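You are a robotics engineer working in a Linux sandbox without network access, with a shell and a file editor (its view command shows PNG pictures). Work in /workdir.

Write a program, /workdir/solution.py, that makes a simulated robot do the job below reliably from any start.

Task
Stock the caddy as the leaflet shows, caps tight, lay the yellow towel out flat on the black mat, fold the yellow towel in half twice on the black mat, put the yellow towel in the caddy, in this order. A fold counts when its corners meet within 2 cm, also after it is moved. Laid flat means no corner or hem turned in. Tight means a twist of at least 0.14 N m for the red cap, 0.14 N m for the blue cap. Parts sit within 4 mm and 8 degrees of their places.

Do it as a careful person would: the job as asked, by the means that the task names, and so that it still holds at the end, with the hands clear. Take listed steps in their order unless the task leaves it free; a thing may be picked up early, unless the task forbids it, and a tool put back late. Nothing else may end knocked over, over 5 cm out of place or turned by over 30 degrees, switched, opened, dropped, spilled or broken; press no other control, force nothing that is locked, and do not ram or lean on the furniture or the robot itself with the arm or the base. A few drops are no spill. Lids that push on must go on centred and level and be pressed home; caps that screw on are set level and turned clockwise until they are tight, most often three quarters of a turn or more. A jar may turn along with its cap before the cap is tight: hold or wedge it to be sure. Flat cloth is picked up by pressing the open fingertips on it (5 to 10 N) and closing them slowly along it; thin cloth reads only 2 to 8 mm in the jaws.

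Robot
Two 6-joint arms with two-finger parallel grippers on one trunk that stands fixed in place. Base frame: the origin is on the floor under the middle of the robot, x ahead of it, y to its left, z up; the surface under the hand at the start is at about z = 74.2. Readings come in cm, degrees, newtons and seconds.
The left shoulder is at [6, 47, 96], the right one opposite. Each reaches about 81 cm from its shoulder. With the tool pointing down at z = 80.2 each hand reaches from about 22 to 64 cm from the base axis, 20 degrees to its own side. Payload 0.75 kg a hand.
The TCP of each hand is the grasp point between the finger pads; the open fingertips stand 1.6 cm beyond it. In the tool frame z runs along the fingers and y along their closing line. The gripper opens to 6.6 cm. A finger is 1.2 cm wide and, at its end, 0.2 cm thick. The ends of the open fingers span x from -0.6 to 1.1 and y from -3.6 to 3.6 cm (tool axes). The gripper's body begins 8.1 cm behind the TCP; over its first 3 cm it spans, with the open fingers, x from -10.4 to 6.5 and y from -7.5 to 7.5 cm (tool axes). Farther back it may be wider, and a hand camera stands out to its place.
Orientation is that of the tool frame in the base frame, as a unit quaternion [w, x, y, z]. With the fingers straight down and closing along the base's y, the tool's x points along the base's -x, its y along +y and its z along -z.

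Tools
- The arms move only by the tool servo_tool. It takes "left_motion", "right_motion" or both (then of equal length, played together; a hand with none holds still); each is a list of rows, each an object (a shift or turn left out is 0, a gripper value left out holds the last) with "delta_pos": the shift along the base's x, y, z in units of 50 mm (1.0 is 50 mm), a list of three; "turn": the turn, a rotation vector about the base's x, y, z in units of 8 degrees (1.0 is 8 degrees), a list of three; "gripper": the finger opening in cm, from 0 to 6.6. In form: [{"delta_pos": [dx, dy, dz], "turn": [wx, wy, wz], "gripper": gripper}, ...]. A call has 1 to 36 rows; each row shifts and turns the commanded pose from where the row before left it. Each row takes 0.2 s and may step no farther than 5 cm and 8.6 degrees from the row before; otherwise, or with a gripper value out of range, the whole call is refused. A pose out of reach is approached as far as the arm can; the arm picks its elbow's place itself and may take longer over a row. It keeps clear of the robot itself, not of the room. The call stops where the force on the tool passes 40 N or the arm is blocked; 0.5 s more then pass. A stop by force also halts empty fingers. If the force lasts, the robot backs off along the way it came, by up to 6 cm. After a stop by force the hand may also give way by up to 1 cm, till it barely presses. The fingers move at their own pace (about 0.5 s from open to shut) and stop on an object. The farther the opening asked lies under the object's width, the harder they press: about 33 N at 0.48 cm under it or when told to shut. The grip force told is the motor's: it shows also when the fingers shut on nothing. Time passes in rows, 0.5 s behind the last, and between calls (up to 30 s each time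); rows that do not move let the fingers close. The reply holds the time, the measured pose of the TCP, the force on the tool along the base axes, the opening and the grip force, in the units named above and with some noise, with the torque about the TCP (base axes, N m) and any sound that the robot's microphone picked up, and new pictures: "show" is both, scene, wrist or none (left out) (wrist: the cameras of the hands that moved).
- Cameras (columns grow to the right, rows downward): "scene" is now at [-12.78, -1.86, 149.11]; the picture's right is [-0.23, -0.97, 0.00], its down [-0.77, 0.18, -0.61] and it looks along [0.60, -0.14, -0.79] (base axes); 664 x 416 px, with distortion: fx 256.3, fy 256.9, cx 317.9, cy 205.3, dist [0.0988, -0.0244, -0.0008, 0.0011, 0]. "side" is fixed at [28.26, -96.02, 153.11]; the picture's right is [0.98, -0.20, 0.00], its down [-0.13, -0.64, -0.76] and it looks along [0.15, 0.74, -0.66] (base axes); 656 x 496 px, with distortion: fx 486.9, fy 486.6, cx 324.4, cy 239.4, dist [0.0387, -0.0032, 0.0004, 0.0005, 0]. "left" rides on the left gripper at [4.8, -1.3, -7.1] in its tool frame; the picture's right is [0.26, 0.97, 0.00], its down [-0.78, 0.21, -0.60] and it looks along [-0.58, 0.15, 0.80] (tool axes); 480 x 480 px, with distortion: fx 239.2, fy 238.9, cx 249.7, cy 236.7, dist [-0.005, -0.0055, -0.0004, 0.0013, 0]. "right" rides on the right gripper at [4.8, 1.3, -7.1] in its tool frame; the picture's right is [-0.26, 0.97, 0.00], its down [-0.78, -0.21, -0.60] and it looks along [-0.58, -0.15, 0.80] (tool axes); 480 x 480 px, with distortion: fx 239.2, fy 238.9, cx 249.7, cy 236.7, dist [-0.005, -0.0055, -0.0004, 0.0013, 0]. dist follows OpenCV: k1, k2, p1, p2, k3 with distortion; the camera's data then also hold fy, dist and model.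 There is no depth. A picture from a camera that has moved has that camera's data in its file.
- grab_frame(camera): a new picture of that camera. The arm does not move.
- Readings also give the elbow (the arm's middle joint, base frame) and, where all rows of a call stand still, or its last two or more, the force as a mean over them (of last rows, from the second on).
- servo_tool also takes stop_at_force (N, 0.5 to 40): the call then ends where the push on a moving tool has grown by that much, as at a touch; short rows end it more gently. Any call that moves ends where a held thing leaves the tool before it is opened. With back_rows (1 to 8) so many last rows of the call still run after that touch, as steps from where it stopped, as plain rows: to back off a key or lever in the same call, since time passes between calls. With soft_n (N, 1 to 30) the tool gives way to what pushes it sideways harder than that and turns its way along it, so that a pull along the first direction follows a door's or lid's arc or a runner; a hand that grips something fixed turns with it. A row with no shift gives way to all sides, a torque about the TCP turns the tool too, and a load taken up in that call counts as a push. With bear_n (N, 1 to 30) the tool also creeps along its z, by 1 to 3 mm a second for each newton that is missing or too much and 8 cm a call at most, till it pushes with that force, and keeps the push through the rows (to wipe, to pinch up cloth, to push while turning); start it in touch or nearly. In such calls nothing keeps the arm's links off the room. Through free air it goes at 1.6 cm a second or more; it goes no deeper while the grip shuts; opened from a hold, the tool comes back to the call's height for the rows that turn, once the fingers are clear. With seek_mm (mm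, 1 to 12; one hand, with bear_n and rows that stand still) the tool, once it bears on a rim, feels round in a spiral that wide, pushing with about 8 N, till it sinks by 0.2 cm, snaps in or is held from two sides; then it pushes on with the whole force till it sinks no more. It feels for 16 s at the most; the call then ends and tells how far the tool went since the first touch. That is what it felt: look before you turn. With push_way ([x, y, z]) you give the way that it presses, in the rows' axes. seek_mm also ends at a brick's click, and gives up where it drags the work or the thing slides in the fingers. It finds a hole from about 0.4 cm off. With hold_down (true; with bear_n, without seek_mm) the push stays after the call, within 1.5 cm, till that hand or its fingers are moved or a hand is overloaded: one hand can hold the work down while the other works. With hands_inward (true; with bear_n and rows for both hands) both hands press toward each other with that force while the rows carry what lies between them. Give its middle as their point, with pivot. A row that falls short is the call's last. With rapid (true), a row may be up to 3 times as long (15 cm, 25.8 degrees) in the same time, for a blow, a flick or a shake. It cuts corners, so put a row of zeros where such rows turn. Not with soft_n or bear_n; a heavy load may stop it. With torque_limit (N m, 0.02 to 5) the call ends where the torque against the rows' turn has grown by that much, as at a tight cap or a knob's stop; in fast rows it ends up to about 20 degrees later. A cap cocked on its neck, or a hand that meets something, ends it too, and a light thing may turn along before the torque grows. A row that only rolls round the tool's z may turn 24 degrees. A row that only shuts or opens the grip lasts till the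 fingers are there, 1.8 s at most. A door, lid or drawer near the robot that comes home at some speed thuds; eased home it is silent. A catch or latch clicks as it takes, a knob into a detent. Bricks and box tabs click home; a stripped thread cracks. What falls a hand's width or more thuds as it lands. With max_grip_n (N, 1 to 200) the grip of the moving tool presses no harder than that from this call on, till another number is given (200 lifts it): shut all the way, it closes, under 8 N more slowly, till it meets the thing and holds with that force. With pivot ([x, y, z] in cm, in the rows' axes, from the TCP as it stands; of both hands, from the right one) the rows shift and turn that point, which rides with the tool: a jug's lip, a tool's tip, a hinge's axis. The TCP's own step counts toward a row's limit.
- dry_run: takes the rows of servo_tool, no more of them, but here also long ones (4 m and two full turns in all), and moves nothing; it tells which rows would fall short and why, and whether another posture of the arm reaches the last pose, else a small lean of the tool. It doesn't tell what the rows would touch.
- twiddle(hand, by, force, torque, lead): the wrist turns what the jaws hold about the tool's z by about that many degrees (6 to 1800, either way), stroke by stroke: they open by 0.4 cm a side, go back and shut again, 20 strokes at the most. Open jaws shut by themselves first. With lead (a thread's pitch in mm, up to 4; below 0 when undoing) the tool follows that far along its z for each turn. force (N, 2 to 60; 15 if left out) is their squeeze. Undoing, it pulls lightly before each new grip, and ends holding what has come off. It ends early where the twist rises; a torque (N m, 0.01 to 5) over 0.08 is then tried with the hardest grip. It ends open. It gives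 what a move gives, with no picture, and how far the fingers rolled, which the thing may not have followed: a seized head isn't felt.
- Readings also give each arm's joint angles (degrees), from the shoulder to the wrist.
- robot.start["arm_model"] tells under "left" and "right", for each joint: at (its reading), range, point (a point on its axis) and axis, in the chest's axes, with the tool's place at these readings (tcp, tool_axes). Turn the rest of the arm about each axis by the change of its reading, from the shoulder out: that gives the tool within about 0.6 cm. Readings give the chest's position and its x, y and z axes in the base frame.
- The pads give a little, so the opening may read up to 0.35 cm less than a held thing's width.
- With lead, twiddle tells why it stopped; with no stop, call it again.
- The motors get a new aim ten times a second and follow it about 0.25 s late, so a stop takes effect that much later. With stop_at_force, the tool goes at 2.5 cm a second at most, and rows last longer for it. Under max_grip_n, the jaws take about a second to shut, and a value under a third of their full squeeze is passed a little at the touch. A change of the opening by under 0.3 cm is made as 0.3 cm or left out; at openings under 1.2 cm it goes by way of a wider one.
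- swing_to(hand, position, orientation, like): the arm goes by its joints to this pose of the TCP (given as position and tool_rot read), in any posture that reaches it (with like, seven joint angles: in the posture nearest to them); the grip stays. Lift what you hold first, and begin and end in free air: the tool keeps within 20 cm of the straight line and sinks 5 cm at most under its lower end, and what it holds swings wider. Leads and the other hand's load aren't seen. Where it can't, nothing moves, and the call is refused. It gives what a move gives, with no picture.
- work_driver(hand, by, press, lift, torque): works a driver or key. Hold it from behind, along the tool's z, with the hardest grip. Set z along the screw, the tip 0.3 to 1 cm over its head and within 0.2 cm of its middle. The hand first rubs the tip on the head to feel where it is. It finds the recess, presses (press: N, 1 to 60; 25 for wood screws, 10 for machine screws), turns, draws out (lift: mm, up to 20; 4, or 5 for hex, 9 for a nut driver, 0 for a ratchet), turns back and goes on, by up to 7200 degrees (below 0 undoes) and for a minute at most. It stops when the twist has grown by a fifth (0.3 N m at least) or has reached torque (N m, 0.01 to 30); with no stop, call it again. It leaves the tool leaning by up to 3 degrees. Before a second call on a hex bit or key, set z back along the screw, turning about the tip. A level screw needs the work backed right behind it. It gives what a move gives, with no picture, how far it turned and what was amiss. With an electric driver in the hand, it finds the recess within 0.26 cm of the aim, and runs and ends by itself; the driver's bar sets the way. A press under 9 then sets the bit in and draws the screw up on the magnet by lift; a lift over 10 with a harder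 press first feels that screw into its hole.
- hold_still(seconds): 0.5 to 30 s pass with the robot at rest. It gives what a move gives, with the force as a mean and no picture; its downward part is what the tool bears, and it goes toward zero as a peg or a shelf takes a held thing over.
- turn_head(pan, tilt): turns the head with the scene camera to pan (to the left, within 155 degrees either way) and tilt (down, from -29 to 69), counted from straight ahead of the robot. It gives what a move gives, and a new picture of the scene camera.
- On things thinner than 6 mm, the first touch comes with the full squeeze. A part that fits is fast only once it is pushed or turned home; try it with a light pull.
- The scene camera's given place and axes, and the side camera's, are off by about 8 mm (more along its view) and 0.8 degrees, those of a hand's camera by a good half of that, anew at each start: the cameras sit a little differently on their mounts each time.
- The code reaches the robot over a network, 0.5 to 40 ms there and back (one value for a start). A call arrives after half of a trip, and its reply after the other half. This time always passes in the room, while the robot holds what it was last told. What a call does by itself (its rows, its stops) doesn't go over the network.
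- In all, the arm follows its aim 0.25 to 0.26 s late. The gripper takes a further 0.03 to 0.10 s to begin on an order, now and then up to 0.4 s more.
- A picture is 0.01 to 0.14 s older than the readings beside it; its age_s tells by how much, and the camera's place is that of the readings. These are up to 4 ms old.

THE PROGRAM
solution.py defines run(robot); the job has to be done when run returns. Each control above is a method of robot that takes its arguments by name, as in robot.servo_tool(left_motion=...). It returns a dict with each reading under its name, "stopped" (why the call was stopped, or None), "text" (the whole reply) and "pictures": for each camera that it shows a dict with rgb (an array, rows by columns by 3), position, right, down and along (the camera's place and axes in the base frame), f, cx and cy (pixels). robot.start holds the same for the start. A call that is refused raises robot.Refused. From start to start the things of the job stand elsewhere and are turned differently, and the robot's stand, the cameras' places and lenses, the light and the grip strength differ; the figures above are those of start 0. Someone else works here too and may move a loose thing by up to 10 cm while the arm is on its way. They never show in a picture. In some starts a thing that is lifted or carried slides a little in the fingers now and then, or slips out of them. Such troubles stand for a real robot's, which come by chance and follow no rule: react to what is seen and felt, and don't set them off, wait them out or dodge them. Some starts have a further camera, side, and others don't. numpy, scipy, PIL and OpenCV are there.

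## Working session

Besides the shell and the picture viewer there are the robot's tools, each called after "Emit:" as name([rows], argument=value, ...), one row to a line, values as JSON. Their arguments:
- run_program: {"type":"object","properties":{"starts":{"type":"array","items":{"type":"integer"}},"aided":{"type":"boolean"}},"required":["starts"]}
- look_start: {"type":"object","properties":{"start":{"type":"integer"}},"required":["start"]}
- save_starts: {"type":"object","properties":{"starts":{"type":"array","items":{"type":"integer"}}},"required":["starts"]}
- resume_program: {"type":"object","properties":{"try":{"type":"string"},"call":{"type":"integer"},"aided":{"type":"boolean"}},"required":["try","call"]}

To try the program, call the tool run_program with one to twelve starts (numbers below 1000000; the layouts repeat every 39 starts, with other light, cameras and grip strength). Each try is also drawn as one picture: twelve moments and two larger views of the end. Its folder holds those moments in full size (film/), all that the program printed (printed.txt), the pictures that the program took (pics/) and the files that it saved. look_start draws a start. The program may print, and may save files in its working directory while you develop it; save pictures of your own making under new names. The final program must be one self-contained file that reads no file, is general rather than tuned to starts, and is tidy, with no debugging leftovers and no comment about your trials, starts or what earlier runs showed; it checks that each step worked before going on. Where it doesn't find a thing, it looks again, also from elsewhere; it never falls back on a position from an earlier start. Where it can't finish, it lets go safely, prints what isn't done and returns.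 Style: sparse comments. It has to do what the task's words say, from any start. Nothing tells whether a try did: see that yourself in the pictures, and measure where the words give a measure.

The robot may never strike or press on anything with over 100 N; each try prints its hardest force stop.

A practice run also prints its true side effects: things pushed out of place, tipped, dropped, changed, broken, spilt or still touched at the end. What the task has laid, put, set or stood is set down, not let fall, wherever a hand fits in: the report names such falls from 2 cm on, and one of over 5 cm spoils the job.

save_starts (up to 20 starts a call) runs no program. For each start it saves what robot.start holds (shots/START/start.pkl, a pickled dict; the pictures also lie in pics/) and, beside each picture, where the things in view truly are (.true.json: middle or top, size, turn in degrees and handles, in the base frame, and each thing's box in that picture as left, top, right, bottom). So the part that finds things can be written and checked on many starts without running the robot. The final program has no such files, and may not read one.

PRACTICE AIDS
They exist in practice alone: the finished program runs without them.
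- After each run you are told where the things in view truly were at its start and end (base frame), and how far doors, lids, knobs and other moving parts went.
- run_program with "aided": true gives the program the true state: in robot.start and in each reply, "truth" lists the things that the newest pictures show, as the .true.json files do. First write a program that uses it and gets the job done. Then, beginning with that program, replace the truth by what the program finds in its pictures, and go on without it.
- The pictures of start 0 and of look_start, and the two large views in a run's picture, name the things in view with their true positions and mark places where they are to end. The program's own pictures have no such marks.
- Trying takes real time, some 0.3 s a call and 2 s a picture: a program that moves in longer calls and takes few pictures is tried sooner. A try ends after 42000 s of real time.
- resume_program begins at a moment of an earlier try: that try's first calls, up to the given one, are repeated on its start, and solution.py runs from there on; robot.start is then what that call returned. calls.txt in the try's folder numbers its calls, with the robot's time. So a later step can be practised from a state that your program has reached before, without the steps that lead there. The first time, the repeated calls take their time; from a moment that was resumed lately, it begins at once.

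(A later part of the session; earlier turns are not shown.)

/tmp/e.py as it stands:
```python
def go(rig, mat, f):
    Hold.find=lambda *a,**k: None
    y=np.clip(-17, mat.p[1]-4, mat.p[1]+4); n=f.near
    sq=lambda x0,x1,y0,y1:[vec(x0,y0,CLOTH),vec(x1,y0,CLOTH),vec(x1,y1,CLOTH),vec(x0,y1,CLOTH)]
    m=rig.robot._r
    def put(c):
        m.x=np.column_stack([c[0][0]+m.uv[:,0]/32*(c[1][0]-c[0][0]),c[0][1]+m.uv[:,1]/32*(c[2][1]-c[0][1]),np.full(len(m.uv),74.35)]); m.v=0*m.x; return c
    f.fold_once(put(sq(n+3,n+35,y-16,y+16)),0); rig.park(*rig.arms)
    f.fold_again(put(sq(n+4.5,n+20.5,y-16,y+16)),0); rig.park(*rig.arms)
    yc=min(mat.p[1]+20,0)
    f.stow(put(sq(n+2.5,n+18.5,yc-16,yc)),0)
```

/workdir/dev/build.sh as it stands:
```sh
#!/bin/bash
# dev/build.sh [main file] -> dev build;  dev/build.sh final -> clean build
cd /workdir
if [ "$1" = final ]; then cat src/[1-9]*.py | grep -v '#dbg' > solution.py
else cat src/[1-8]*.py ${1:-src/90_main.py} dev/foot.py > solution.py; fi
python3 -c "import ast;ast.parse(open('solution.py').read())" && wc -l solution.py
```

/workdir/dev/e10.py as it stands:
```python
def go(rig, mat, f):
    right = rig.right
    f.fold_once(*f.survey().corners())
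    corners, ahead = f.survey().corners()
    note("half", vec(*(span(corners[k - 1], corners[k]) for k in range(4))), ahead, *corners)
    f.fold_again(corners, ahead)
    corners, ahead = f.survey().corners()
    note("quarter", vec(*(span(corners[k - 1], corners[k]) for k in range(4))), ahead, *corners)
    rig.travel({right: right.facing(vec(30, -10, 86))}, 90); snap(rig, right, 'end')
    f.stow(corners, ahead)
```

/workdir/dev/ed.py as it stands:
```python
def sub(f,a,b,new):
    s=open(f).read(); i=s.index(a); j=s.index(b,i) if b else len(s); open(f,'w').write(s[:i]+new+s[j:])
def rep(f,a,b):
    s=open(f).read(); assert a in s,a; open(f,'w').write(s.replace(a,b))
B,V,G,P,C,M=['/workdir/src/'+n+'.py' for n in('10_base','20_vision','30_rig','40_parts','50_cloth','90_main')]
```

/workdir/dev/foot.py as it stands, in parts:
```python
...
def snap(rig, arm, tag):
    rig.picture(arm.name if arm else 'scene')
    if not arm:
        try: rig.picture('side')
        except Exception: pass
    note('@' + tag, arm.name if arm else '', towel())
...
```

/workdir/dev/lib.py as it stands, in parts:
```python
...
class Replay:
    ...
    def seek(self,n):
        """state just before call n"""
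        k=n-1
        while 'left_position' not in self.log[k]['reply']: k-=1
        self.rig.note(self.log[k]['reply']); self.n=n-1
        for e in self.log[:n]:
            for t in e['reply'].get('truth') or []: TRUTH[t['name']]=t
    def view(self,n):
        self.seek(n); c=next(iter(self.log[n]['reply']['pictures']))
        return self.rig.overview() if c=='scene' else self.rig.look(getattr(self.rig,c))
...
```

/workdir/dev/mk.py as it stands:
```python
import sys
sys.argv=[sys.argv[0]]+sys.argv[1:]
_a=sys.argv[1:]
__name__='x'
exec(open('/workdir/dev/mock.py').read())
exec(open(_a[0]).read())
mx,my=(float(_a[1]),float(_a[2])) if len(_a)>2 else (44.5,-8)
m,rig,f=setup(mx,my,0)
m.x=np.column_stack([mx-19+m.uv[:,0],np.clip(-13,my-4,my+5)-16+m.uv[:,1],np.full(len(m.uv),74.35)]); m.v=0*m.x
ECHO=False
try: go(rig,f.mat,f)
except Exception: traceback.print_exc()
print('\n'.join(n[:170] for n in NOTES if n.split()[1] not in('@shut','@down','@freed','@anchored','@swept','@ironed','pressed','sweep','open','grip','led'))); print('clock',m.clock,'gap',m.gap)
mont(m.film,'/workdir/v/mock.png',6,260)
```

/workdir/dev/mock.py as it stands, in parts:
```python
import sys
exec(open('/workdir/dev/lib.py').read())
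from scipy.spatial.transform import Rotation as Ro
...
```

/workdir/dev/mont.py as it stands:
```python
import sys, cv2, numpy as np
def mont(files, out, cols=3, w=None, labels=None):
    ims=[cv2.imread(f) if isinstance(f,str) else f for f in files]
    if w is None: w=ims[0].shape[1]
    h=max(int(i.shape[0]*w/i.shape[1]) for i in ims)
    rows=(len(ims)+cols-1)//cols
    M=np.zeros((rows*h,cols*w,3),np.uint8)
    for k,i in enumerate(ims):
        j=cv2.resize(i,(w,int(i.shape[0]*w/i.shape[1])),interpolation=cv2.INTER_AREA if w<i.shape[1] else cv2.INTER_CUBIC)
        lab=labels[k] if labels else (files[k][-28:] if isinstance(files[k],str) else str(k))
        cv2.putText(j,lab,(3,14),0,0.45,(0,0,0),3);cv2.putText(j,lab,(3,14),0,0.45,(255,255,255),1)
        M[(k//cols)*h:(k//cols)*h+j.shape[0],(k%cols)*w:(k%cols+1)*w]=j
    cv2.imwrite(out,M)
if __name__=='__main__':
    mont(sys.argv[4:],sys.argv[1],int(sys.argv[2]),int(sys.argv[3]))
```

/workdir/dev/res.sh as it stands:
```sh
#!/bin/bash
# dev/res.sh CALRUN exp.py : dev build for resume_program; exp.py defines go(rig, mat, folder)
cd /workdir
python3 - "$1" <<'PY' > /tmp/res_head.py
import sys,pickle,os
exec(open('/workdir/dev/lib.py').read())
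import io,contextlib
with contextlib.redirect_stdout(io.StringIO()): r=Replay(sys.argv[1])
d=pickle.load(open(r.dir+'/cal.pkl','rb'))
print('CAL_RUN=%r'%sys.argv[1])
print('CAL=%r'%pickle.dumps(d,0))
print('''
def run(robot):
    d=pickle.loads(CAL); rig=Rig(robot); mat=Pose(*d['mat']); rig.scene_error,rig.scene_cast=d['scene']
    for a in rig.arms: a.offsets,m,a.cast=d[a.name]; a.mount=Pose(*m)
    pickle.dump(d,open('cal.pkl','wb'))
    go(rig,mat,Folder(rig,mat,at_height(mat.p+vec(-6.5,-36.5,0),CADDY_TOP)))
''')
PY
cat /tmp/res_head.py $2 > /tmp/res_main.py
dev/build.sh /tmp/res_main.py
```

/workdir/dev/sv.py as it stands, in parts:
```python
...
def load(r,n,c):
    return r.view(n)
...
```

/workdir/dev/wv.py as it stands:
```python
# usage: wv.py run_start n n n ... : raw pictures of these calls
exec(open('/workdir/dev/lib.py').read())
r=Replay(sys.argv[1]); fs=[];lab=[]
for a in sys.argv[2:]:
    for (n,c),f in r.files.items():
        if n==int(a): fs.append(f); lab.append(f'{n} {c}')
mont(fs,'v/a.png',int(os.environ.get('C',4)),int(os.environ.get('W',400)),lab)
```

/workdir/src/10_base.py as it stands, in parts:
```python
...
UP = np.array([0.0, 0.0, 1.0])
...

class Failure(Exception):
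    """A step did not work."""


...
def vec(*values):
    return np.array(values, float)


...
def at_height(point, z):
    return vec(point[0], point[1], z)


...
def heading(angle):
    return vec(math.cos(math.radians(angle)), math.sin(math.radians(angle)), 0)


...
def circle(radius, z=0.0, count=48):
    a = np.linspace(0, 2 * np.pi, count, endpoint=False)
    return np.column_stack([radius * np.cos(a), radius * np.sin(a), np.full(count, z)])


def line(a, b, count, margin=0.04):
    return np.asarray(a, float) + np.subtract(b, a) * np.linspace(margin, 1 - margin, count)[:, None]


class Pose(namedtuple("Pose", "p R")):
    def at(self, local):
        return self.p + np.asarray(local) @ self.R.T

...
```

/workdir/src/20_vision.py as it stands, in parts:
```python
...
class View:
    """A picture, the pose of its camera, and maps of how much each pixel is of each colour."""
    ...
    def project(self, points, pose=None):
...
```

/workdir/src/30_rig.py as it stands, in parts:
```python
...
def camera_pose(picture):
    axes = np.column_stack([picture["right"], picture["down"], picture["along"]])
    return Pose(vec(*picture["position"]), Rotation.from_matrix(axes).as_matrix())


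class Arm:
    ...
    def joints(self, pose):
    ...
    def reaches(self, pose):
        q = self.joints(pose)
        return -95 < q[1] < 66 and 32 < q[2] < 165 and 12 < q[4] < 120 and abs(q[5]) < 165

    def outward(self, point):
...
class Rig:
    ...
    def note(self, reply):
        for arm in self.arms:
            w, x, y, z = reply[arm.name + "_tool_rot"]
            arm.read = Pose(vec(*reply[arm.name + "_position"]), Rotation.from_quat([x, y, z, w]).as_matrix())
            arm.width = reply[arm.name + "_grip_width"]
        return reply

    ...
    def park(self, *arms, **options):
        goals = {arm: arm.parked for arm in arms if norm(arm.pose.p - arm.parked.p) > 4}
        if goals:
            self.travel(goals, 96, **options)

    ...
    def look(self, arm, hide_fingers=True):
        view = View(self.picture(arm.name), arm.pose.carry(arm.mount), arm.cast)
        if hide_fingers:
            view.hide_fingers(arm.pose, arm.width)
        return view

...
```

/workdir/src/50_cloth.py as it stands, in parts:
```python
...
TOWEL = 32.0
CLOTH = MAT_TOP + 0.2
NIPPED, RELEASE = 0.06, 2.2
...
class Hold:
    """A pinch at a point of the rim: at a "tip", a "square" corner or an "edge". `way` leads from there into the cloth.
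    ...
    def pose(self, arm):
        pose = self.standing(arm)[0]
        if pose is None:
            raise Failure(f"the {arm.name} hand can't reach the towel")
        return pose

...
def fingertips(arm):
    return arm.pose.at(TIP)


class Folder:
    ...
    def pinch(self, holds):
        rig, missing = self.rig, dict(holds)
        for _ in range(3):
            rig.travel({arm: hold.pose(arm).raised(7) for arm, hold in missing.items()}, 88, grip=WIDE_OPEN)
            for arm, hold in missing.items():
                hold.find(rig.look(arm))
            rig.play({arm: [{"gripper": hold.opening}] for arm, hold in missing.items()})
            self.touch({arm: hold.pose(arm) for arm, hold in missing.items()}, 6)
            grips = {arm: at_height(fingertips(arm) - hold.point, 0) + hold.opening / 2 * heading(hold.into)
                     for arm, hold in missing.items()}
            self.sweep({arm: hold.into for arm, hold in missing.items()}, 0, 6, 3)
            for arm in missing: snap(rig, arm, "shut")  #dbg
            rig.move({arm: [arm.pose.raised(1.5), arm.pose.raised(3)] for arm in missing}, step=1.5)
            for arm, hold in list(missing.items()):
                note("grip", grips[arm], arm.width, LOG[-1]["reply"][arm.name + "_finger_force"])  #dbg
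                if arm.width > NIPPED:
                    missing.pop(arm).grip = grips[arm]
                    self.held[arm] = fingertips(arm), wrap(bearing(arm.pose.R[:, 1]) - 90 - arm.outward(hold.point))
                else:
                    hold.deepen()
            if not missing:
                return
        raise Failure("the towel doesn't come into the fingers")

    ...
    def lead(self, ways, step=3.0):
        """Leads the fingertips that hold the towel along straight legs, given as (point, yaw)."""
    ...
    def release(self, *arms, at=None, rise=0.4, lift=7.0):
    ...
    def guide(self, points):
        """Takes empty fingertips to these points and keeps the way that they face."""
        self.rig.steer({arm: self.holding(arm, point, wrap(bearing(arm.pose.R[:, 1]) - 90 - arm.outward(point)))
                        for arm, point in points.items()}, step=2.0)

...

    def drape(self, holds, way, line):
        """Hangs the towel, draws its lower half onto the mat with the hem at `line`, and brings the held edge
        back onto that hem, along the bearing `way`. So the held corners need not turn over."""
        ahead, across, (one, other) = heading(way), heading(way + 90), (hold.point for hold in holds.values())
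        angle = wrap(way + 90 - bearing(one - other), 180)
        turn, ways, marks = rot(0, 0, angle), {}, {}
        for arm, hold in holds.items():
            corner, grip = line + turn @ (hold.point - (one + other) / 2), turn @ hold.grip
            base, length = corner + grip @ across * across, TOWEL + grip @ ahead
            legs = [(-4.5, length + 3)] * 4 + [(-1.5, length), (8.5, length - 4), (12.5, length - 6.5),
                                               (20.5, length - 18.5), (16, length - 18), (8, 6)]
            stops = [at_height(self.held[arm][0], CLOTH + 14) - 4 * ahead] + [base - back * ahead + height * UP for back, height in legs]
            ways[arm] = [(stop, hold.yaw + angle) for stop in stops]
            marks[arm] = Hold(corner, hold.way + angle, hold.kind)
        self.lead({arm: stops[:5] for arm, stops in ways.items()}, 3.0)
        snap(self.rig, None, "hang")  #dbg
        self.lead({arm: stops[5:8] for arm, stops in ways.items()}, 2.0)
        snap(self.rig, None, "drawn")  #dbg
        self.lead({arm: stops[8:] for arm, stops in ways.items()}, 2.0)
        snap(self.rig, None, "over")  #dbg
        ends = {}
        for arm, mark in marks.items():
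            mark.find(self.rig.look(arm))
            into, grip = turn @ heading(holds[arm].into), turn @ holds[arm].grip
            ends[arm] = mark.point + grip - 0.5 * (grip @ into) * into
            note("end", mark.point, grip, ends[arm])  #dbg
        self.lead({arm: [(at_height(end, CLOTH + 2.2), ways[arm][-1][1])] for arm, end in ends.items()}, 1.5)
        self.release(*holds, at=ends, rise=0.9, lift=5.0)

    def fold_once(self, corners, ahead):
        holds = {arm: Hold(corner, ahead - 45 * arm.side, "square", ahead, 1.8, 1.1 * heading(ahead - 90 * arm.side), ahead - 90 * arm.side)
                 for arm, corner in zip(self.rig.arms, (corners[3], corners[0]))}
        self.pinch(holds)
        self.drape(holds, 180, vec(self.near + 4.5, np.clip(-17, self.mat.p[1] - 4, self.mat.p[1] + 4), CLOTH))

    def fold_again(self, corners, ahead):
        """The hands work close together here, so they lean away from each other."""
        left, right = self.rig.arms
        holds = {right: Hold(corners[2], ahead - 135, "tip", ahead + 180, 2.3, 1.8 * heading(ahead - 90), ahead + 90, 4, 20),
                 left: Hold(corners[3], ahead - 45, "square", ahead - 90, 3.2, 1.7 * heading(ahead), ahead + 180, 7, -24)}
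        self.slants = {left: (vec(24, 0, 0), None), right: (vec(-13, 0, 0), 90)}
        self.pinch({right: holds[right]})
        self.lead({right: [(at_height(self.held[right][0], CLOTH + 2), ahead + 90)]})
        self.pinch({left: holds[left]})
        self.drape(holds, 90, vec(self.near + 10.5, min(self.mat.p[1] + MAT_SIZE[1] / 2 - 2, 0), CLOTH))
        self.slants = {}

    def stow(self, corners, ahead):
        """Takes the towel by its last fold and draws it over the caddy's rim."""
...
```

```bash
cd /workdir; python3 - <<'E'
exec(open('/workdir/dev/ed.py').read())
rep(C,"""0), CLOTH))
        self.slants = {}
""","""0), CLOTH))
        self.guide({arm: fingertips(arm) + vec(0, 13 * arm.side, 4) for arm in holds})
        self.slants = {}
""")
E
for a in "44.5 -8" "49.5 -8" "49.5 -23" "44.5 -23"; do python3 dev/mk.py /tmp/e.py $a 2>&1 | grep -E '!!|Err|Fail|clock|line'; done; dev/res.sh 010_start10 dev/e10.py
```

```text
clock 106.90000000000718 gap (np.float64(4.044837703923759), array([28.96,  0.47, 76.03]), array([41.68,  1.73, 77.98]))
clock 107.70000000000736 gap (np.float64(3.8342618234235255), array([33.99,  0.49, 76.03]), array([46.43,  1.13, 77.88]))
clock 108.70000000000759 gap (np.float64(3.986829649816334), array([33.97, -6.52, 76.03]), array([46.63, -5.12, 77.99]))
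clock 108.70000000000759 gap (np.float64(4.123406906651136), array([28.94, -6.54, 76.78]), array([41.65, -4.8 , 77.96]))
1397 solution.py
```

Emit:
resume_program(try="010_start10", call=362, aided=true)

```text
start 10: the program ran to its end; ended at 557 s after 59 calls; force stops 0; side effects: wj towel is still touched; picture: runs/022_start10/film.png
truly, at the start (base frame, cm): red sample bottle middle [35.8, 30.6, 78.3], turned -122.0 degrees; blue sample bottle middle [26.2, 40.3, 78.3], turned 93.0 degrees; red cap middle [39.5, 40.9, 74.8], turned 38.0 degrees; blue cap middle [34.9, 22.8, 74.8], turned 152.0 degrees; yellow towel middle [56.1, 29.8, 76.0], its own corners [[50.7, 27.7, 74.1], [54.9, 18.0, 74.1], [56.7, 20.4, 75.0], [50.5, 41.0, 74.1]], 20% lying open; black mat top [44.5, -8.0, 74.2], turned -90.0 degrees; caddy top [38.0, -44.5, 74.4], turned -90.0 degrees
truly, at the end (base frame, cm): red sample bottle middle [52.7, -38.7, 78.7], turned 128.0 degrees; blue sample bottle middle [52.7, -50.3, 78.7], turned -71.0 degrees; red cap middle [52.7, -38.7, 82.8], turned -138.0 degrees; blue cap middle [52.7, -50.3, 82.9], turned 39.0 degrees; yellow towel middle [39.6, 2.8, 87.8], its own corners [[46.0, 10.2, 90.2], [44.0, 10.5, 93.5], [35.0, -4.6, 74.3], [36.6, -5.4, 74.3]], 14% lying open; black mat top [44.5, -8.0, 74.2], turned -90.0 degrees; caddy top [38.1, -44.5, 74.4], turned -90.0 degrees
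^^^^^
  File "solution.py", line 1276, in drape
    self.lead({arm: stops[:5] for arm, stops in ways.items()}, 3.0)
    ~~~~~~~~~^^^^^^^^^^^^^^^^^^^^^^^^^^^^^^^^^^^^^^^^^^^^^^^^^^^^^^
  File "solution.py", line 1109, in lead
    raise Failure("the towel is not in the fingers")
<run_path>.Failure: the towel is not in the fingers
```

```bash
cd /workdir; cut -c1-190 runs/022_start10/notes.txt
```

```text
1 @survey 1071.62 open 0.97 top 75.8 own [[56.9,5.1,74.9],[24.9,4.1,74.3],[27.3,-27.5,74.4],[57.3,-27.0,74.9]]
3 find [25.35 4.20 74.40] [-0.40 0.20 0.00] -2.30 81.29
4 find [26.50 -27.85 74.40] [-1.00 -0.60 0.00] -0.63 76.71
9 pressed [-0.11 0.14 -0.16] [-0.02 -0.06 -0.21] [25.92 2.94 74.36] [26.97 -26.68 74.41]
10 sweep 0.41 0.22 anchor slid [-0.70 -0.43 0.04] [-0.31 0.14 0.05] 
11 @shut left open 0.96 top 75.8 own [[56.9,5.1,74.9],[25.6,3.6,74.4],[27.6,-27.5,74.4],[57.3,-27.0,74.9]]
12 @shut right open 0.96 top 75.8 own [[56.9,5.1,74.9],[25.6,3.6,74.4],[27.6,-27.5,74.4],[57.3,-27.0,74.9]]
13 grip [1.92 -1.26 0.00] 0.07 30.90
13 grip [1.82 1.17 0.00] 0.22 30.60
14 led [23.76 2.37 107.09] [24.13 -27.28 106.73] 0.07 0.22
16 @hang  open 0.15 top 108.0 own [[27.4,2.6,75.4],[23.4,3.2,107.3],[23.8,-28.2,106.9],[27.9,-29.3,77.2]]
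17 led [40.87 2.41 97.47] [40.67 -27.25 97.51] 0.07 0.22
19 @drawn  open 0.51 top 98.7 own [[23.0,1.6,74.7],[40.4,3.4,97.6],[40.4,-28.1,97.6],[28.6,-29.5,74.3]]
20 led [35.85 2.78 78.49] [36.32 -27.51 79.63] 0.07 0.22
22 @over  open 0.6 top 80.8 own [[23.3,1.7,74.6],[35.3,3.7,78.8],[36.0,-28.4,79.7],[28.6,-29.5,74.3]]
23 find [24.25 1.70 74.40] [-4.18 -1.99 0.00] -0.93 92.80
23 end [24.25 1.70 74.40] [1.87 -1.33 0.00] [25.16 0.41 74.40]
24 find [26.93 -28.96 74.40] [-1.50 -0.58 0.00] -1.70 81.29
24 end [26.93 -28.96 74.40] [1.86 1.10 0.00] [27.89 -27.83 74.40]
25 led [25.27 1.21 75.10] [27.95 -28.19 76.20] 0.07 0.22
30 @down left open 0.49 top 76.4 own [[23.3,1.4,74.9],[24.7,1.2,75.4],[27.6,-28.7,75.3],[28.9,-29.1,74.3]]
31 @down right open 0.49 top 76.4 own [[23.3,1.4,74.9],[24.7,1.2,75.4],[27.6,-28.7,75.3],[28.9,-29.1,74.3]]
32 open [0.04 0.00 0.02] [0.03 0.05 0.24]
34 @freed left open 0.5 top 76.4 own [[23.2,1.5,74.8],[24.4,1.4,75.5],[27.1,-29.0,75.2],[29.0,-29.1,74.3]]
35 @freed right open 0.5 top 76.4 own [[23.2,1.5,74.8],[24.4,1.4,75.5],[27.1,-29.0,75.2],[29.0,-29.1,74.3]]
37 @survey 553.12 open 0.5 top 76.4 own [[23.2,1.5,74.8],[24.4,1.4,75.5],[27.1,-29.0,75.2],[29.0,-29.1,74.3]]
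37 half [31.57 14.26 33.41 15.70] 4.64 [28.25 -30.25 74.40] [42.50 -29.75 74.40] [39.25 3.50 74.40] [23.75 1.00 74.40]
39 find [39.75 3.90 74.40] [0.50 0.40 0.00] 1.22 105.24
44 pressed [-0.05 -0.04 -0.53] [39.25 2.10 74.74]
45 sweep 0.30 anchor slid [1.16 -0.49 0.08] 
46 @shut right open 0.49 top 76.4 own [[23.2,1.5,74.8],[25.2,2.5,75.2],[27.2,-29.0,75.3],[29.0,-29.1,74.3]]
47 grip [-2.09 -1.93 0.00] 0.30 4.50
48 led [38.75 0.67 75.23] 0.30
50 find [23.74 2.37 74.40] [-0.01 1.37 0.00] -3.60 71.09
55 pressed [-0.10 0.12 -3.38] [25.62 1.24 77.58]
56 sweep 4.11 anchor slid [0.01 -0.29 -0.04] 
57 @shut left open 0.49 top 76.4 own [[23.2,1.5,74.8],[25.4,2.6,75.3],[27.2,-29.0,75.3],[29.0,-29.1,74.3]]
58 grip [2.05 -3.17 0.00] 4.11 0.10
59 led [40.60 4.78 104.79] [28.03 6.24 104.66] 0.30 4.11
59 EXC Traceback (most recent call last):   File "solution.py", line 1392, in run     _run(_Tap(robot))     ~~~~^^^^^^^^^^^^^   File "solution.py", line 1329, in run     go(rig,mat,Folder(ri
```

```bash
cd /workdir; C=4 W=400 python3 dev/wv.py 022_start10 15 16 18 19 21 22 34 35 37 50 57 46
```

```text
(no output)
```

View /workdir/v/a.png

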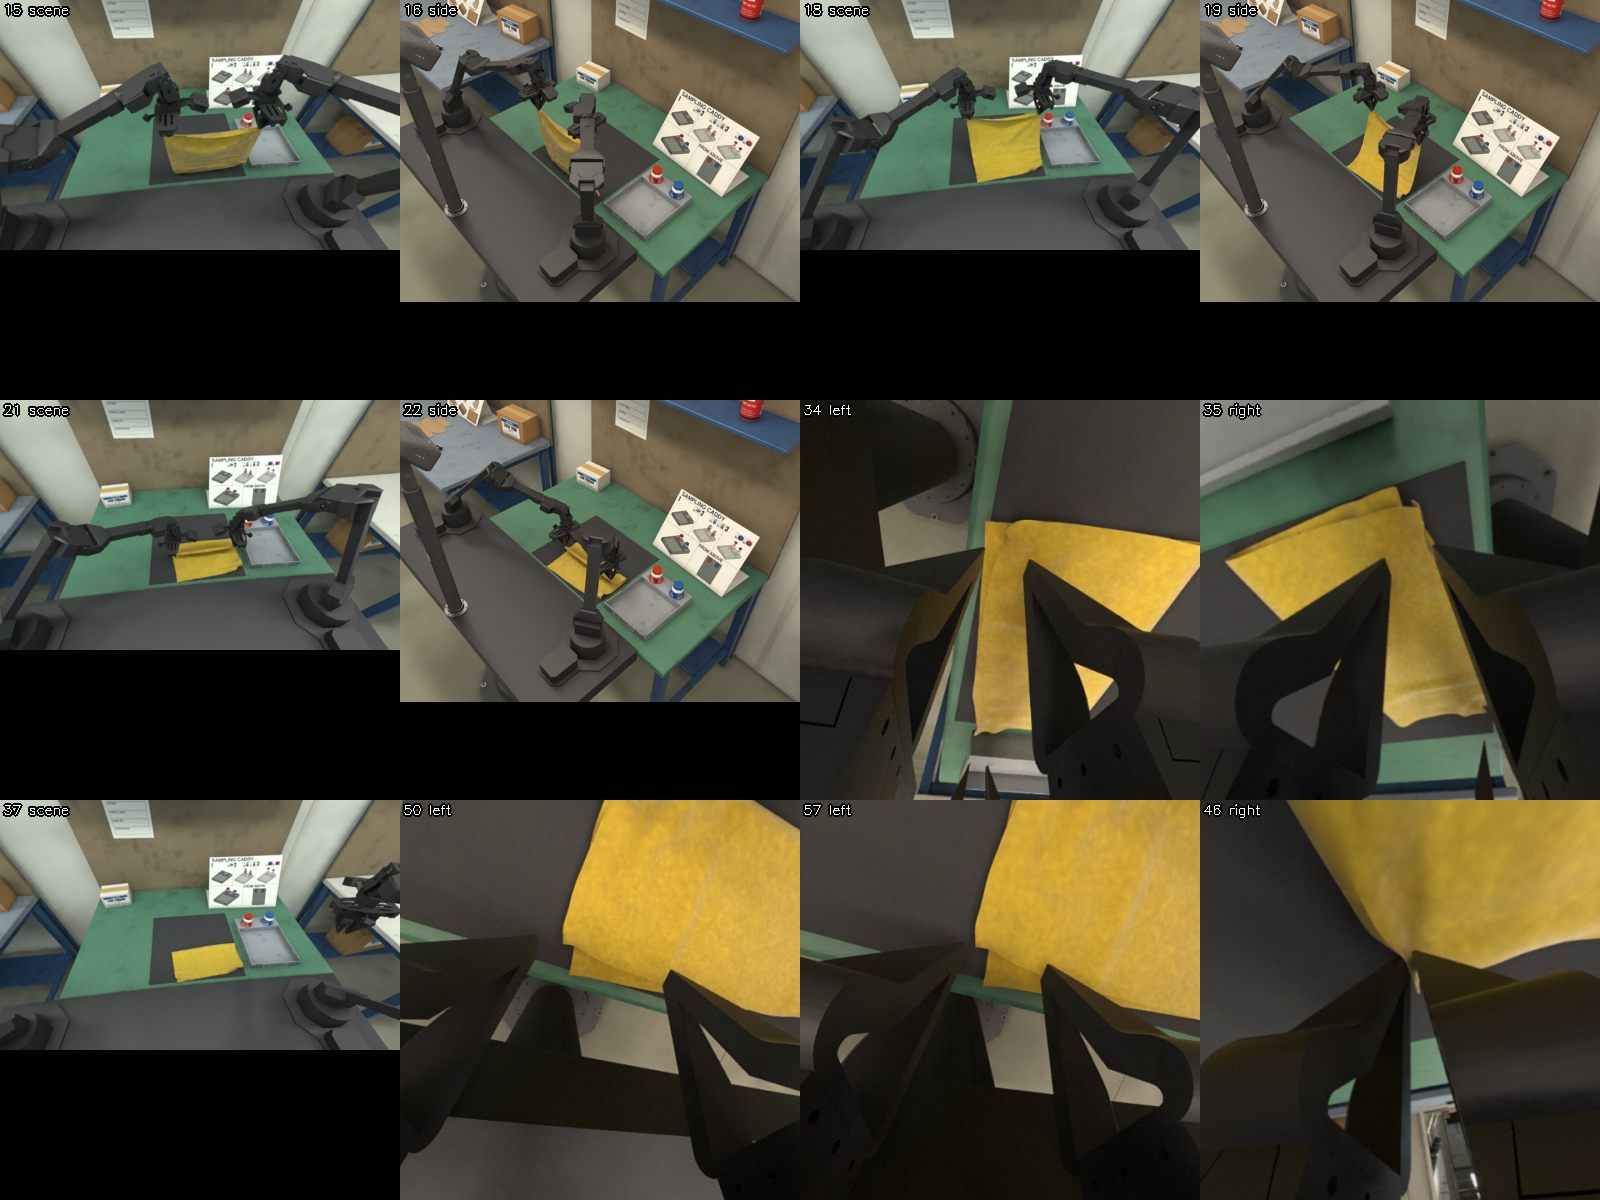

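```bash
cd /workdir; python3 - <<'E'
exec(open('dev/lib.py').read())
L=pickle.load(open('runs/022_start10/log.pkl','rb'))
for n in (53,54,55): print(n,L[n]['reply']['left_ft_force'],L[n]['reply']['left_position'],L[n]['reply']['text'][:420].replace('\n',' | '))
r=Replay('022_start10')
ims=[]
for n,c,box in ((15,'scene',(230,190,470,320)),(18,'scene',(230,180,470,310)),(21,'scene',(230,190,470,320)),(16,'side',(170,160,410,290)),(19,'side',(170,200,410,330)),(37,'scene',(230,190,470,320))):
    im=cv2.imread(r.files[n,c])[box[1]:box[3],box[0]:box[2]]; ims.append(cv2.resize(im,None,fx=2.3,fy=2.3,interpolation=cv2.INTER_CUBIC))
cv2.imwrite('v/a.png',np.vstack([np.hstack(ims[:3]),np.hstack(ims[3:])]))
E
```

```text
53 [-0.7, -2.3, 2.4] [25.1, 2.6, 79.01] clock: 550.2 | left_position: [25.1, 2.6, 79.01] | left_tool_rot: [0.031, 0.977, 0.062, 0.202] | left_ft_force: [-0.7, -2.3, 2.4] | left_torque: [0.22, 0.03, 0.13] | left_grip_width: 4.11 | left_finger_force: 0.1 | left_joint angles: [75.7, 35.7, 0.0, 95.0, -31.9, 45.7, -75.2] | left_elbow: [11.49, 25.29, 116.9] | left hand out of reach, approached as far as the arm can: row 1 (row 1: the arm would meet the robot's body; short by 1.1 
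54 [0.3, -2.5, 3.8] [25.09, 2.61, 78.93] clock: 550.9 | left_position: [25.09, 2.61, 78.93] | left_tool_rot: [0.031, 0.977, 0.062, 0.202] | left_ft_force: [0.3, -2.5, 3.8] | left_torque: [0.21, 0.05, 0.11] | left_grip_width: 4.11 | left_finger_force: 0.1 | left_joint angles: [75.7, 35.8, 0.0, 95.1, -32.0, 45.5, -75.1] | left_elbow: [11.49, 25.29, 116.9] | left hand out of reach, approached as far as the arm can: row 1 (row 1: the arm would meet the robot's body; short by 1.4
55 [-0.3, 1.6, 3.2] [25.07, 2.69, 78.75] clock: 551.6 | left_position: [25.07, 2.69, 78.75] | left_tool_rot: [0.03, 0.977, 0.062, 0.202] | left_ft_force: [-0.3, 1.6, 3.2] | left_torque: [0.2, 0.04, 0.09] | left_grip_width: 4.11 | left_finger_force: 0.0 | left_joint angles: [75.7, 36.0, 0.0, 95.1, -32.0, 45.5, -75.0] | left_elbow: [11.5, 25.3, 116.81] | left hand out of reach, approached as far as the arm can: row 1 (row 1: the arm would meet the robot's body; short by 0.0 cm
```

View /workdir/v/a.png

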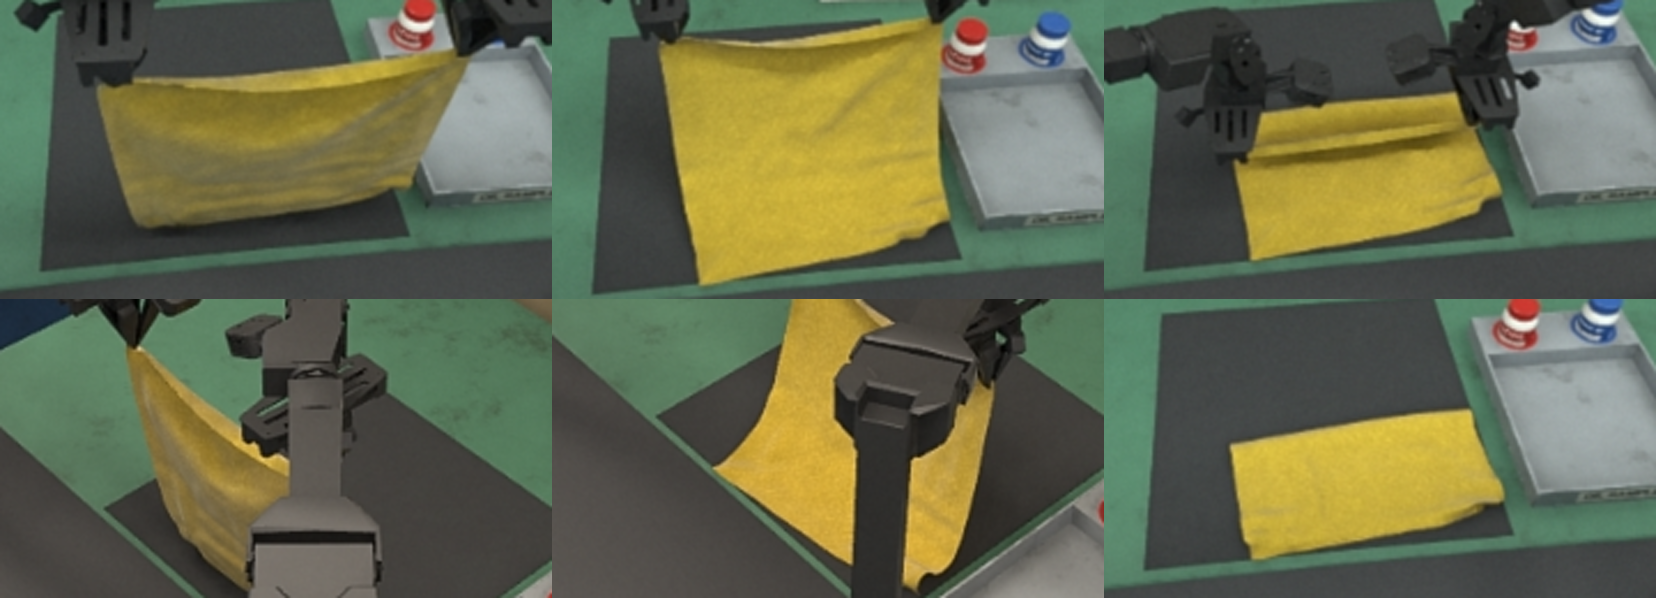

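```bash
cd /workdir
python3 - <<'E'
exec(open('dev/lib.py').read())
r=Replay('022_start10')
a=cv2.imread(r.files[15,'scene']); b=cv2.imread(r.files[16,'side'])
for n,c,im in ((15,'scene',a),(16,'side',b)):
    v=r.view(n)
    for z,col in ((82,(0,0,255)),):
        for x in (12,14,16,18):
            p=v.project(line(vec(x,-62,z),vec(x,62,z),60,0)); cv2.polylines(im,[(p*16).astype(np.int32)],False,col,1,cv2.LINE_AA,4)
    p=v.project(line(vec(21.5,-62,74),vec(21.5,62,74),60,0)); cv2.polylines(im,[(p*16).astype(np.int32)],False,(255,0,0),1,cv2.LINE_AA,4)
cv2.imwrite('v/a.png',np.hstack([cv2.resize(a[216:416,132:532],(800,400)),cv2.resize(b[200:496,0:400],(541,400))]))
E
```

```text
Traceback (most recent call last):
  File "<stdin>", line 5, in <module>
  File "<string>", line 58, in view
AttributeError: 'Rig' object has no attribute 'side'
```

View /workdir/v/a.png

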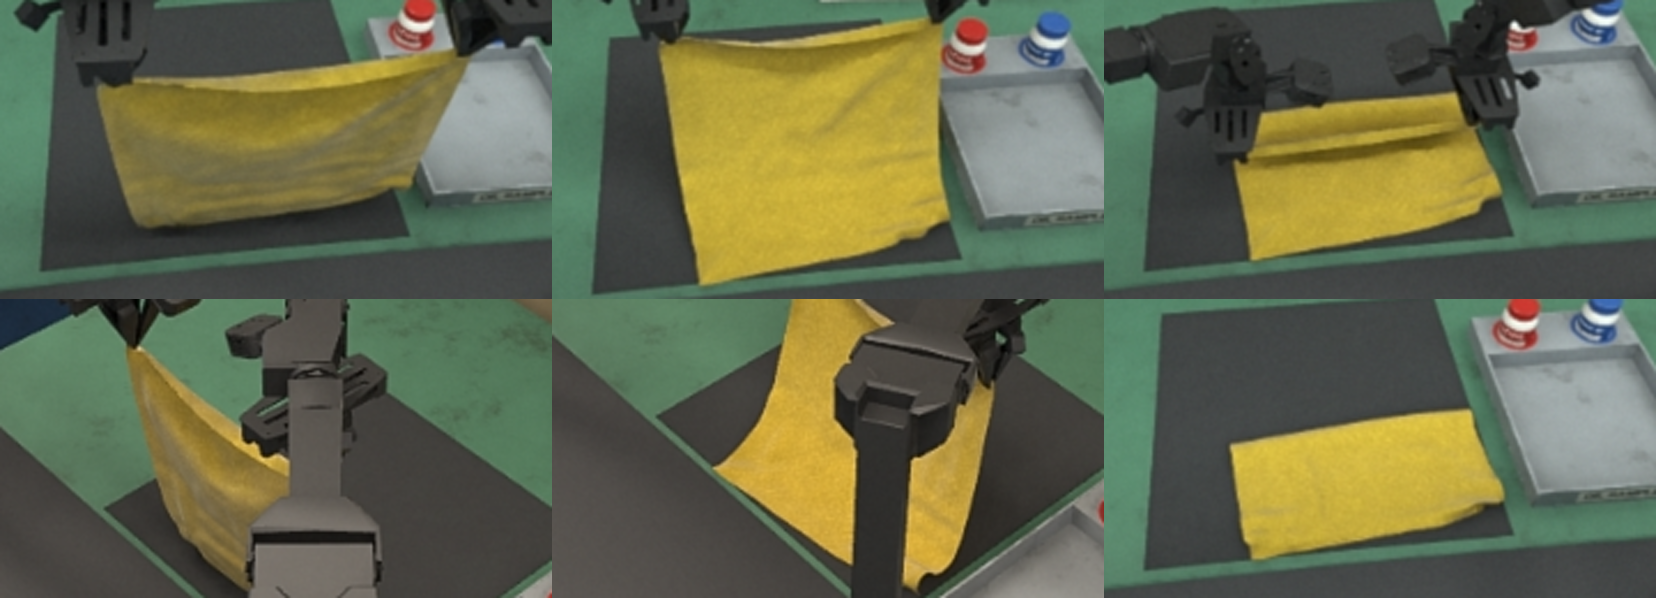

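```bash
cd /workdir; sed -n 1,75p dev/lib.py | grep -n -A14 'def view'; python3 - <<'E'
exec(open('dev/lib.py').read())
r=Replay('022_start10')
L=pickle.load(open('runs/022_start10/log.pkl','rb'))
a=cv2.imread(r.files[15,'scene']); b=cv2.imread(r.files[16,'side'])
p=L[16]['reply']['pictures']['side']
vs=[r.view(15),View({**p,'rgb':b},camera_pose(p),np.zeros(3))]
for v,im in zip(vs,(a,b)):
    for z,col in ((82,(0,0,255)),):
        for x in (10,14,18):
            p=v.project(line(vec(x,-62,z),vec(x,62,z),60,0)); cv2.polylines(im,[(p*16).astype(np.int32)],False,col,1,cv2.LINE_AA,4)
    p=v.project(line(vec(21.5,-62,74),vec(21.5,62,74),60,0)); cv2.polylines(im,[(p*16).astype(np.int32)],False,(255,0,0),1,cv2.LINE_AA,4)
cv2.imwrite('v/a.png',np.hstack([cv2.resize(a[216:416,132:532],(800,400)),cv2.resize(b[200:496,0:400],(541,400))]))
E
```

```text
56:    def view(self,n):
57-        self.seek(n); c=next(iter(self.log[n]['reply']['pictures']))
58-        return self.rig.overview() if c=='scene' else self.rig.look(getattr(self.rig,c))
59-    def grabs(self,cam=None): return [n for n,e in enumerate(self.log) if e['call']=='grab_frame' and cam in(None,e['args']['camera'])]
60-def draw(v,edges,col=(0,255,255),im=None):
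61-    im=show(v) if im is None else im
62-    for e in edges: dots(im,e[2],col)
63-    return im
```

View /workdir/v/a.png

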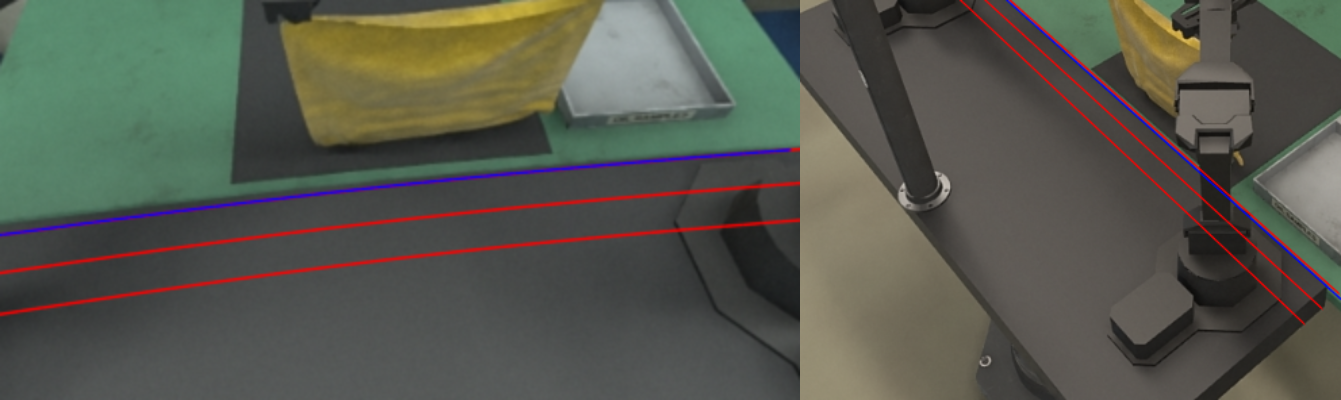

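```bash
cd /workdir; python3 - <<'E'
exec(open('dev/lib.py').read())
import glob,re,collections
from scipy.spatial.transform import Rotation as Ro
box=np.array([[x,y,z] for x in (-10.4,-5,0,6.5) for y in(-7.5,0,7.5) for z in(-8.1,-11.1)])
for f in sorted(glob.glob('runs/0[12]*/log.pkl')):
    L=pickle.load(open(f,'rb')); why=collections.Counter(); low=[]
    for n,e in enumerate(L):
        t=e['reply'].get('text','')
        for m in re.findall(r'\(row \d+: ([^;)]*)',t): why[m[:45]]+=1
        for a in('left','right'):
            w,x,y,z=e['reply'][a+'_tool_rot']; P=Pose(vec(*e['reply'][a+'_position']),Ro.from_quat([x,y,z,w]).as_matrix()).at(box)
            P=P[P[:,0]<21]
            if len(P): k=P[:,2].argmin(); low.append((round(P[k,2],1),round(P[k,0],1),n,a,'body' in t))
    print(f[5:16],dict(why),[(float(z),float(x),n,a[0],b) for z,x,n,a,b in sorted(low)[:2]])
E
```

```text
Traceback (most recent call last):
  File "<stdin>", line 11, in <module>
KeyError: 'left_tool_rot'
```

```bash
cd /workdir; python3 - <<'E'
exec(open('dev/lib.py').read())
import glob,re,collections
from scipy.spatial.transform import Rotation as Ro
box=np.array([[x,y,z] for x in (-10.4,-5,0,6.5) for y in(-7.5,0,7.5) for z in(-8.1,-11.1)])
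for f in sorted(glob.glob('runs/0[12]*/log.pkl')):
    L=pickle.load(open(f,'rb')); why=collections.Counter(); low=[]
    for n,e in enumerate(L):
        t=e['reply'].get('text','')
        for m in re.findall(r'\(row \d+: ([^;)]*)',t): why[m[:35]]+=1
        for a in('left','right'):
            if a+'_tool_rot' not in e['reply']: continue
            w,x,y,z=e['reply'][a+'_tool_rot']; P=Pose(vec(*e['reply'][a+'_position']),Ro.from_quat([x,y,z,w]).as_matrix()).at(box)
            P=P[P[:,0]<21]
            if len(P): k=P[:,2].argmin(); low.append((round(P[k,2],1),round(P[k,0],1),n,a,'body' in t))
    if low and (why or min(low)[0]<82): print(f[5:16],dict(why),[(float(z),float(x),n,a[0],b) for z,x,n,a,b in sorted(low)[:2]])
E
```

```text
010_start2/ {} [(81.1, 20.3, 250, 'r', False), (81.5, 20.0, 249, 'r', False)]
010_start5/ {"the arm would meet the robot's body": 2} [(83.3, 19.4, 410, 'l', False), (83.7, 20.9, 243, 'r', False)]
015_start10 {} [(80.7, 19.8, 41, 'r', False), (80.9, 19.6, 41, 'l', False)]
017_start10 {'joint 2 at its end (1 is at the sho': 1} [(83.2, 19.8, 9, 'r', False), (83.4, 18.3, 9, 'l', False)]
018_start10 {} [(79.0, 19.3, 40, 'l', False), (79.2, 18.9, 39, 'l', False)]
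020_start10 {} [(79.6, 20.9, 72, 'l', False), (79.7, 20.9, 73, 'l', False)]
021_start10 {"the arm would meet the robot's body": 2} [(75.9, 20.2, 76, 'l', True), (76.7, 19.2, 71, 'l', False)]
022_start10 {"the arm would meet the robot's body": 5} [(81.5, 11.6, 55, 'l', True), (81.5, 11.7, 56, 'l', True)]
```

```bash
cd /workdir; python3 - <<'E'
exec(open('/workdir/dev/ed.py').read())
rep(B,"class Failure(","""# The gripper's body (tool frame), and the front edge (x, z) of the platform that it must stay clear of.
BODY = np.array([[x, y, -8.1] for x in (-10.4, 6.5) for y in (-7.5, 7.5)])
PLATFORM = (19.0, 82.0)


class Failure(""")
rep(B,"-1.0]])\n\n\n#","-1.0]])\n#")
rep(G,"""        q = self.joints(pose)
        return -95 < q[1] < 66 and 32 < q[2] < 165 and 12 < q[4] < 120 and abs(q[5]) < 165
""","""        q, body = self.joints(pose), pose.at(BODY)
        clear = not (body[:, [0, 2]] < PLATFORM).all(1).any()
        return clear and -95 < q[1] < 66 and 32 < q[2] < 165 and 12 < q[4] < 120 and abs(q[5]) < 165
""")
sub(C,"            base, length = corner","    def fold_once",'''            base, length = corner + grip @ across * across, TOWEL + 0.5 * grip @ ahead + 0.4
            legs = [(-7, length + 4)] * 4 + [(-6, length - 0.5), (4, length - 3), (13, length - 5.5),
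                                             (21, length - 19), (16, length - 19), (8, 5)]
            stops = [at_height(self.held[arm][0], CLOTH + 14) - 4 * ahead] + [base - back * ahead + height * UP for back, height in legs]
            ways[arm] = [(stop, hold.yaw + angle) for stop in stops]
            marks[arm] = Hold(corner, hold.way + angle)
        self.lead({arm: stops[:5] for arm, stops in ways.items()}, 3.0)
        snap(self.rig, None, "hang")  #dbg
        self.lead({arm: stops[5:8] for arm, stops in ways.items()}, 2.0)
        snap(self.rig, None, "drawn")  #dbg
        self.lead({arm: [(stops[7][0] + 7 * UP, None)] + stops[3:5] for arm, stops in ways.items()}, 3.0)  #dbg
        snap(self.rig, None, "hang")  #dbg
        self.lead({arm: stops[5:8] for arm, stops in ways.items()}, 2.0)  #dbg
        snap(self.rig, None, "drawn")  #dbg
        self.lead({arm: stops[8:] for arm, stops in ways.items()}, 2.0)
        snap(self.rig, None, "over")  #dbg
        ends = {}
        for arm, mark in marks.items():
            mark.find(self.rig.look(arm))
            into, grip = turn @ heading(holds[arm].into), turn @ holds[arm].grip
            ends[arm] = mark.point + grip - 0.75 * (grip @ into) * into
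            note("end", mark.point, grip, ends[arm])  #dbg
        self.lead({arm: [(at_height(end, CLOTH + 2.2), ways[arm][-1][1])] for arm, end in ends.items()}, 1.5)
        self.release(*holds, at=ends, rise=0.9, lift=5.0)

''')
rep(C,"vec(self.near + 4.5, np.clip","vec(self.near + 6.5, np.clip")
rep(C,"1.7 * heading(ahead), ahead + 180, 7, -24)}","1.7 * heading(ahead), ahead, 7, 33)}")
rep(C,"left: (vec(24, 0, 0), None)","left: (vec(33, 0, 0), None)")
rep(C,"vec(self.near + 10.5, min(","vec(38.5, min(")
rep(C,"                if arm.width > NIPPED:","                if NIPPED < arm.width < 1.4:")
E
cat > /tmp/e.py <<'E'
def go(rig, mat, f):
    def find(self,view,within=3):
        px=view.project(self.point)[0]; ring=view.project(self.point+circle(2.5,0,12)); ok=[(0<=u<480 and 0<=v<480 and view.clear[int(v),int(u)]>0) for u,v in ring]
        note('line',self.point,px,sum(ok))
    Hold.find=find
    y=np.clip(-17, mat.p[1]-4, mat.p[1]+4); n=f.near
    sq=lambda x0,x1,y0,y1:[vec(x0,y0,CLOTH),vec(x1,y0,CLOTH),vec(x1,y1,CLOTH),vec(x0,y1,CLOTH)]
    m=rig.robot._r
    def put(c):
        m.x=np.column_stack([c[0][0]+m.uv[:,0]/32*(c[1][0]-c[0][0]),c[0][1]+m.uv[:,1]/32*(c[2][1]-c[0][1]),np.full(len(m.uv),74.35)]); m.v=0*m.x; return c
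    f.fold_once(put(sq(n+3,n+35,y-16,y+16)),0); rig.park(*rig.arms)
    f.fold_again(put(sq(n+6.5,n+22.5,y-16,y+16)),0); rig.park(*rig.arms)
    yc=min(mat.p[1]+20,0)
    f.stow(put(sq(30.5,46.5,yc-16,yc)),0)
E
for a in "44.5 -8" "49.5 -8" "49.5 -23" ; do python3 dev/mk.py /tmp/e.py $a 2>&1 | grep -E '!!|Err|Fail|clock|line'; done
```

```text
2 line [26.50 4.00 74.40] [249.31 117.78] 12
3 line [26.50 -28.00 74.40] [250.14 115.83] 12
23 line [30.00 4.00 74.40] [104.84 98.59] 12
24 line [30.00 -28.00 74.40] [396.22 95.83] 12
38 line [46.00 4.00 74.40] [225.84 141.43] 12
49 line [30.00 4.00 74.40] [323.78 68.08] 11
68 line [46.50 0.00 74.40] [231.69 272.85] 2
69 line [30.50 0.00 74.40] [443.37 129.34] 8
82 line [38.50 -16.00 74.40] [212.15 147.41] 12
clock 115.50000000000914 gap (np.float64(2.6521739105094277), array([31.41,  0.1 , 76.48]), array([43.67,  1.57, 77.95]))
2 line [31.50 4.00 74.40] [249.31 117.78] 12
3 line [31.50 -28.00 74.40] [250.14 115.83] 12
23 line [35.00 4.00 74.40] [104.84 98.59] 12
24 line [35.00 -28.00 74.40] [396.22 95.83] 12
38 line [51.00 4.00 74.40] [224.10 119.14] 12
49 line [35.00 4.00 74.40] [323.78 68.08] 11
68 line [46.50 0.00 74.40] [229.09 273.78] 3
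69 line [30.50 0.00 74.40] [437.64 133.76] 9
84 line [38.50 -16.00 74.40] [212.15 147.41] 12
clock 118.10000000000973 gap (np.float64(2.749963582919852), array([36.17,  0.83, 75.95]), array([48.45,  1.05, 77.66]))
2 line [31.50 -3.00 74.40] [249.31 117.78] 12
3 line [31.50 -35.00 74.40] [250.14 115.83] 12
23 line [35.00 -3.00 74.40] [76.66 80.49] 12
24 line [35.00 -35.00 74.40] [396.22 95.83] 12
38 line [51.00 -3.00 74.40] [225.84 141.43] 12
49 line [35.00 -3.00 74.40] [323.78 68.08] 11
68 line [46.50 -3.00 74.40] [231.69 272.85] 2
69 line [30.50 -3.00 74.40] [444.24 136.29] 8
84 line [38.50 -19.00 74.40] [212.15 147.41] 12
clock 118.70000000000987 gap (np.float64(2.72333644831744), array([36.17, -5.57, 75.91]), array([48.63, -5.28, 77.97]))
```

```bash
cd /workdir; python3 - <<'E'
exec(open('/workdir/dev/ed.py').read())
rep(C,"def drape(self, holds, way, line):","def drape(self, holds, way, line, watcher=None):")
rep(C,"mark.find(self.rig.look(arm))\n            into","mark.find(self.rig.look(watcher or arm))\n            into")
rep(C,"(16, length - 19), (8, 5)]","(16, length - 19), (7, 5)]")
rep(C,"- 2, 0), CLOTH))\n","- 2, 0), CLOTH), left)\n")
E
for a in "44.5 -8" ; do python3 dev/mk.py /tmp/e.py $a 2>&1 | grep -E '!!|Err|Fail|clock|line'; done; dev/res.sh 010_start10 dev/e10.py
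```

```text
2 line [26.50 4.00 74.40] [249.31 117.78] 12
3 line [26.50 -28.00 74.40] [250.14 115.83] 12
23 line [30.00 4.00 74.40] [125.43 104.18] 12
24 line [30.00 -28.00 74.40] [375.27 101.54] 12
38 line [46.00 4.00 74.40] [225.84 141.43] 12
49 line [30.00 4.00 74.40] [323.78 68.08] 11
68 line [46.50 0.00 74.40] [292.63 236.62] 0
69 line [30.50 0.00 74.40] [425.16 123.22] 9
82 line [38.50 -16.00 74.40] [212.15 147.41] 12
clock 114.900000000009 gap (np.float64(2.652173910509201), array([31.41,  0.1 , 76.48]), array([43.67,  1.57, 77.95]))
1405 solution.py
```

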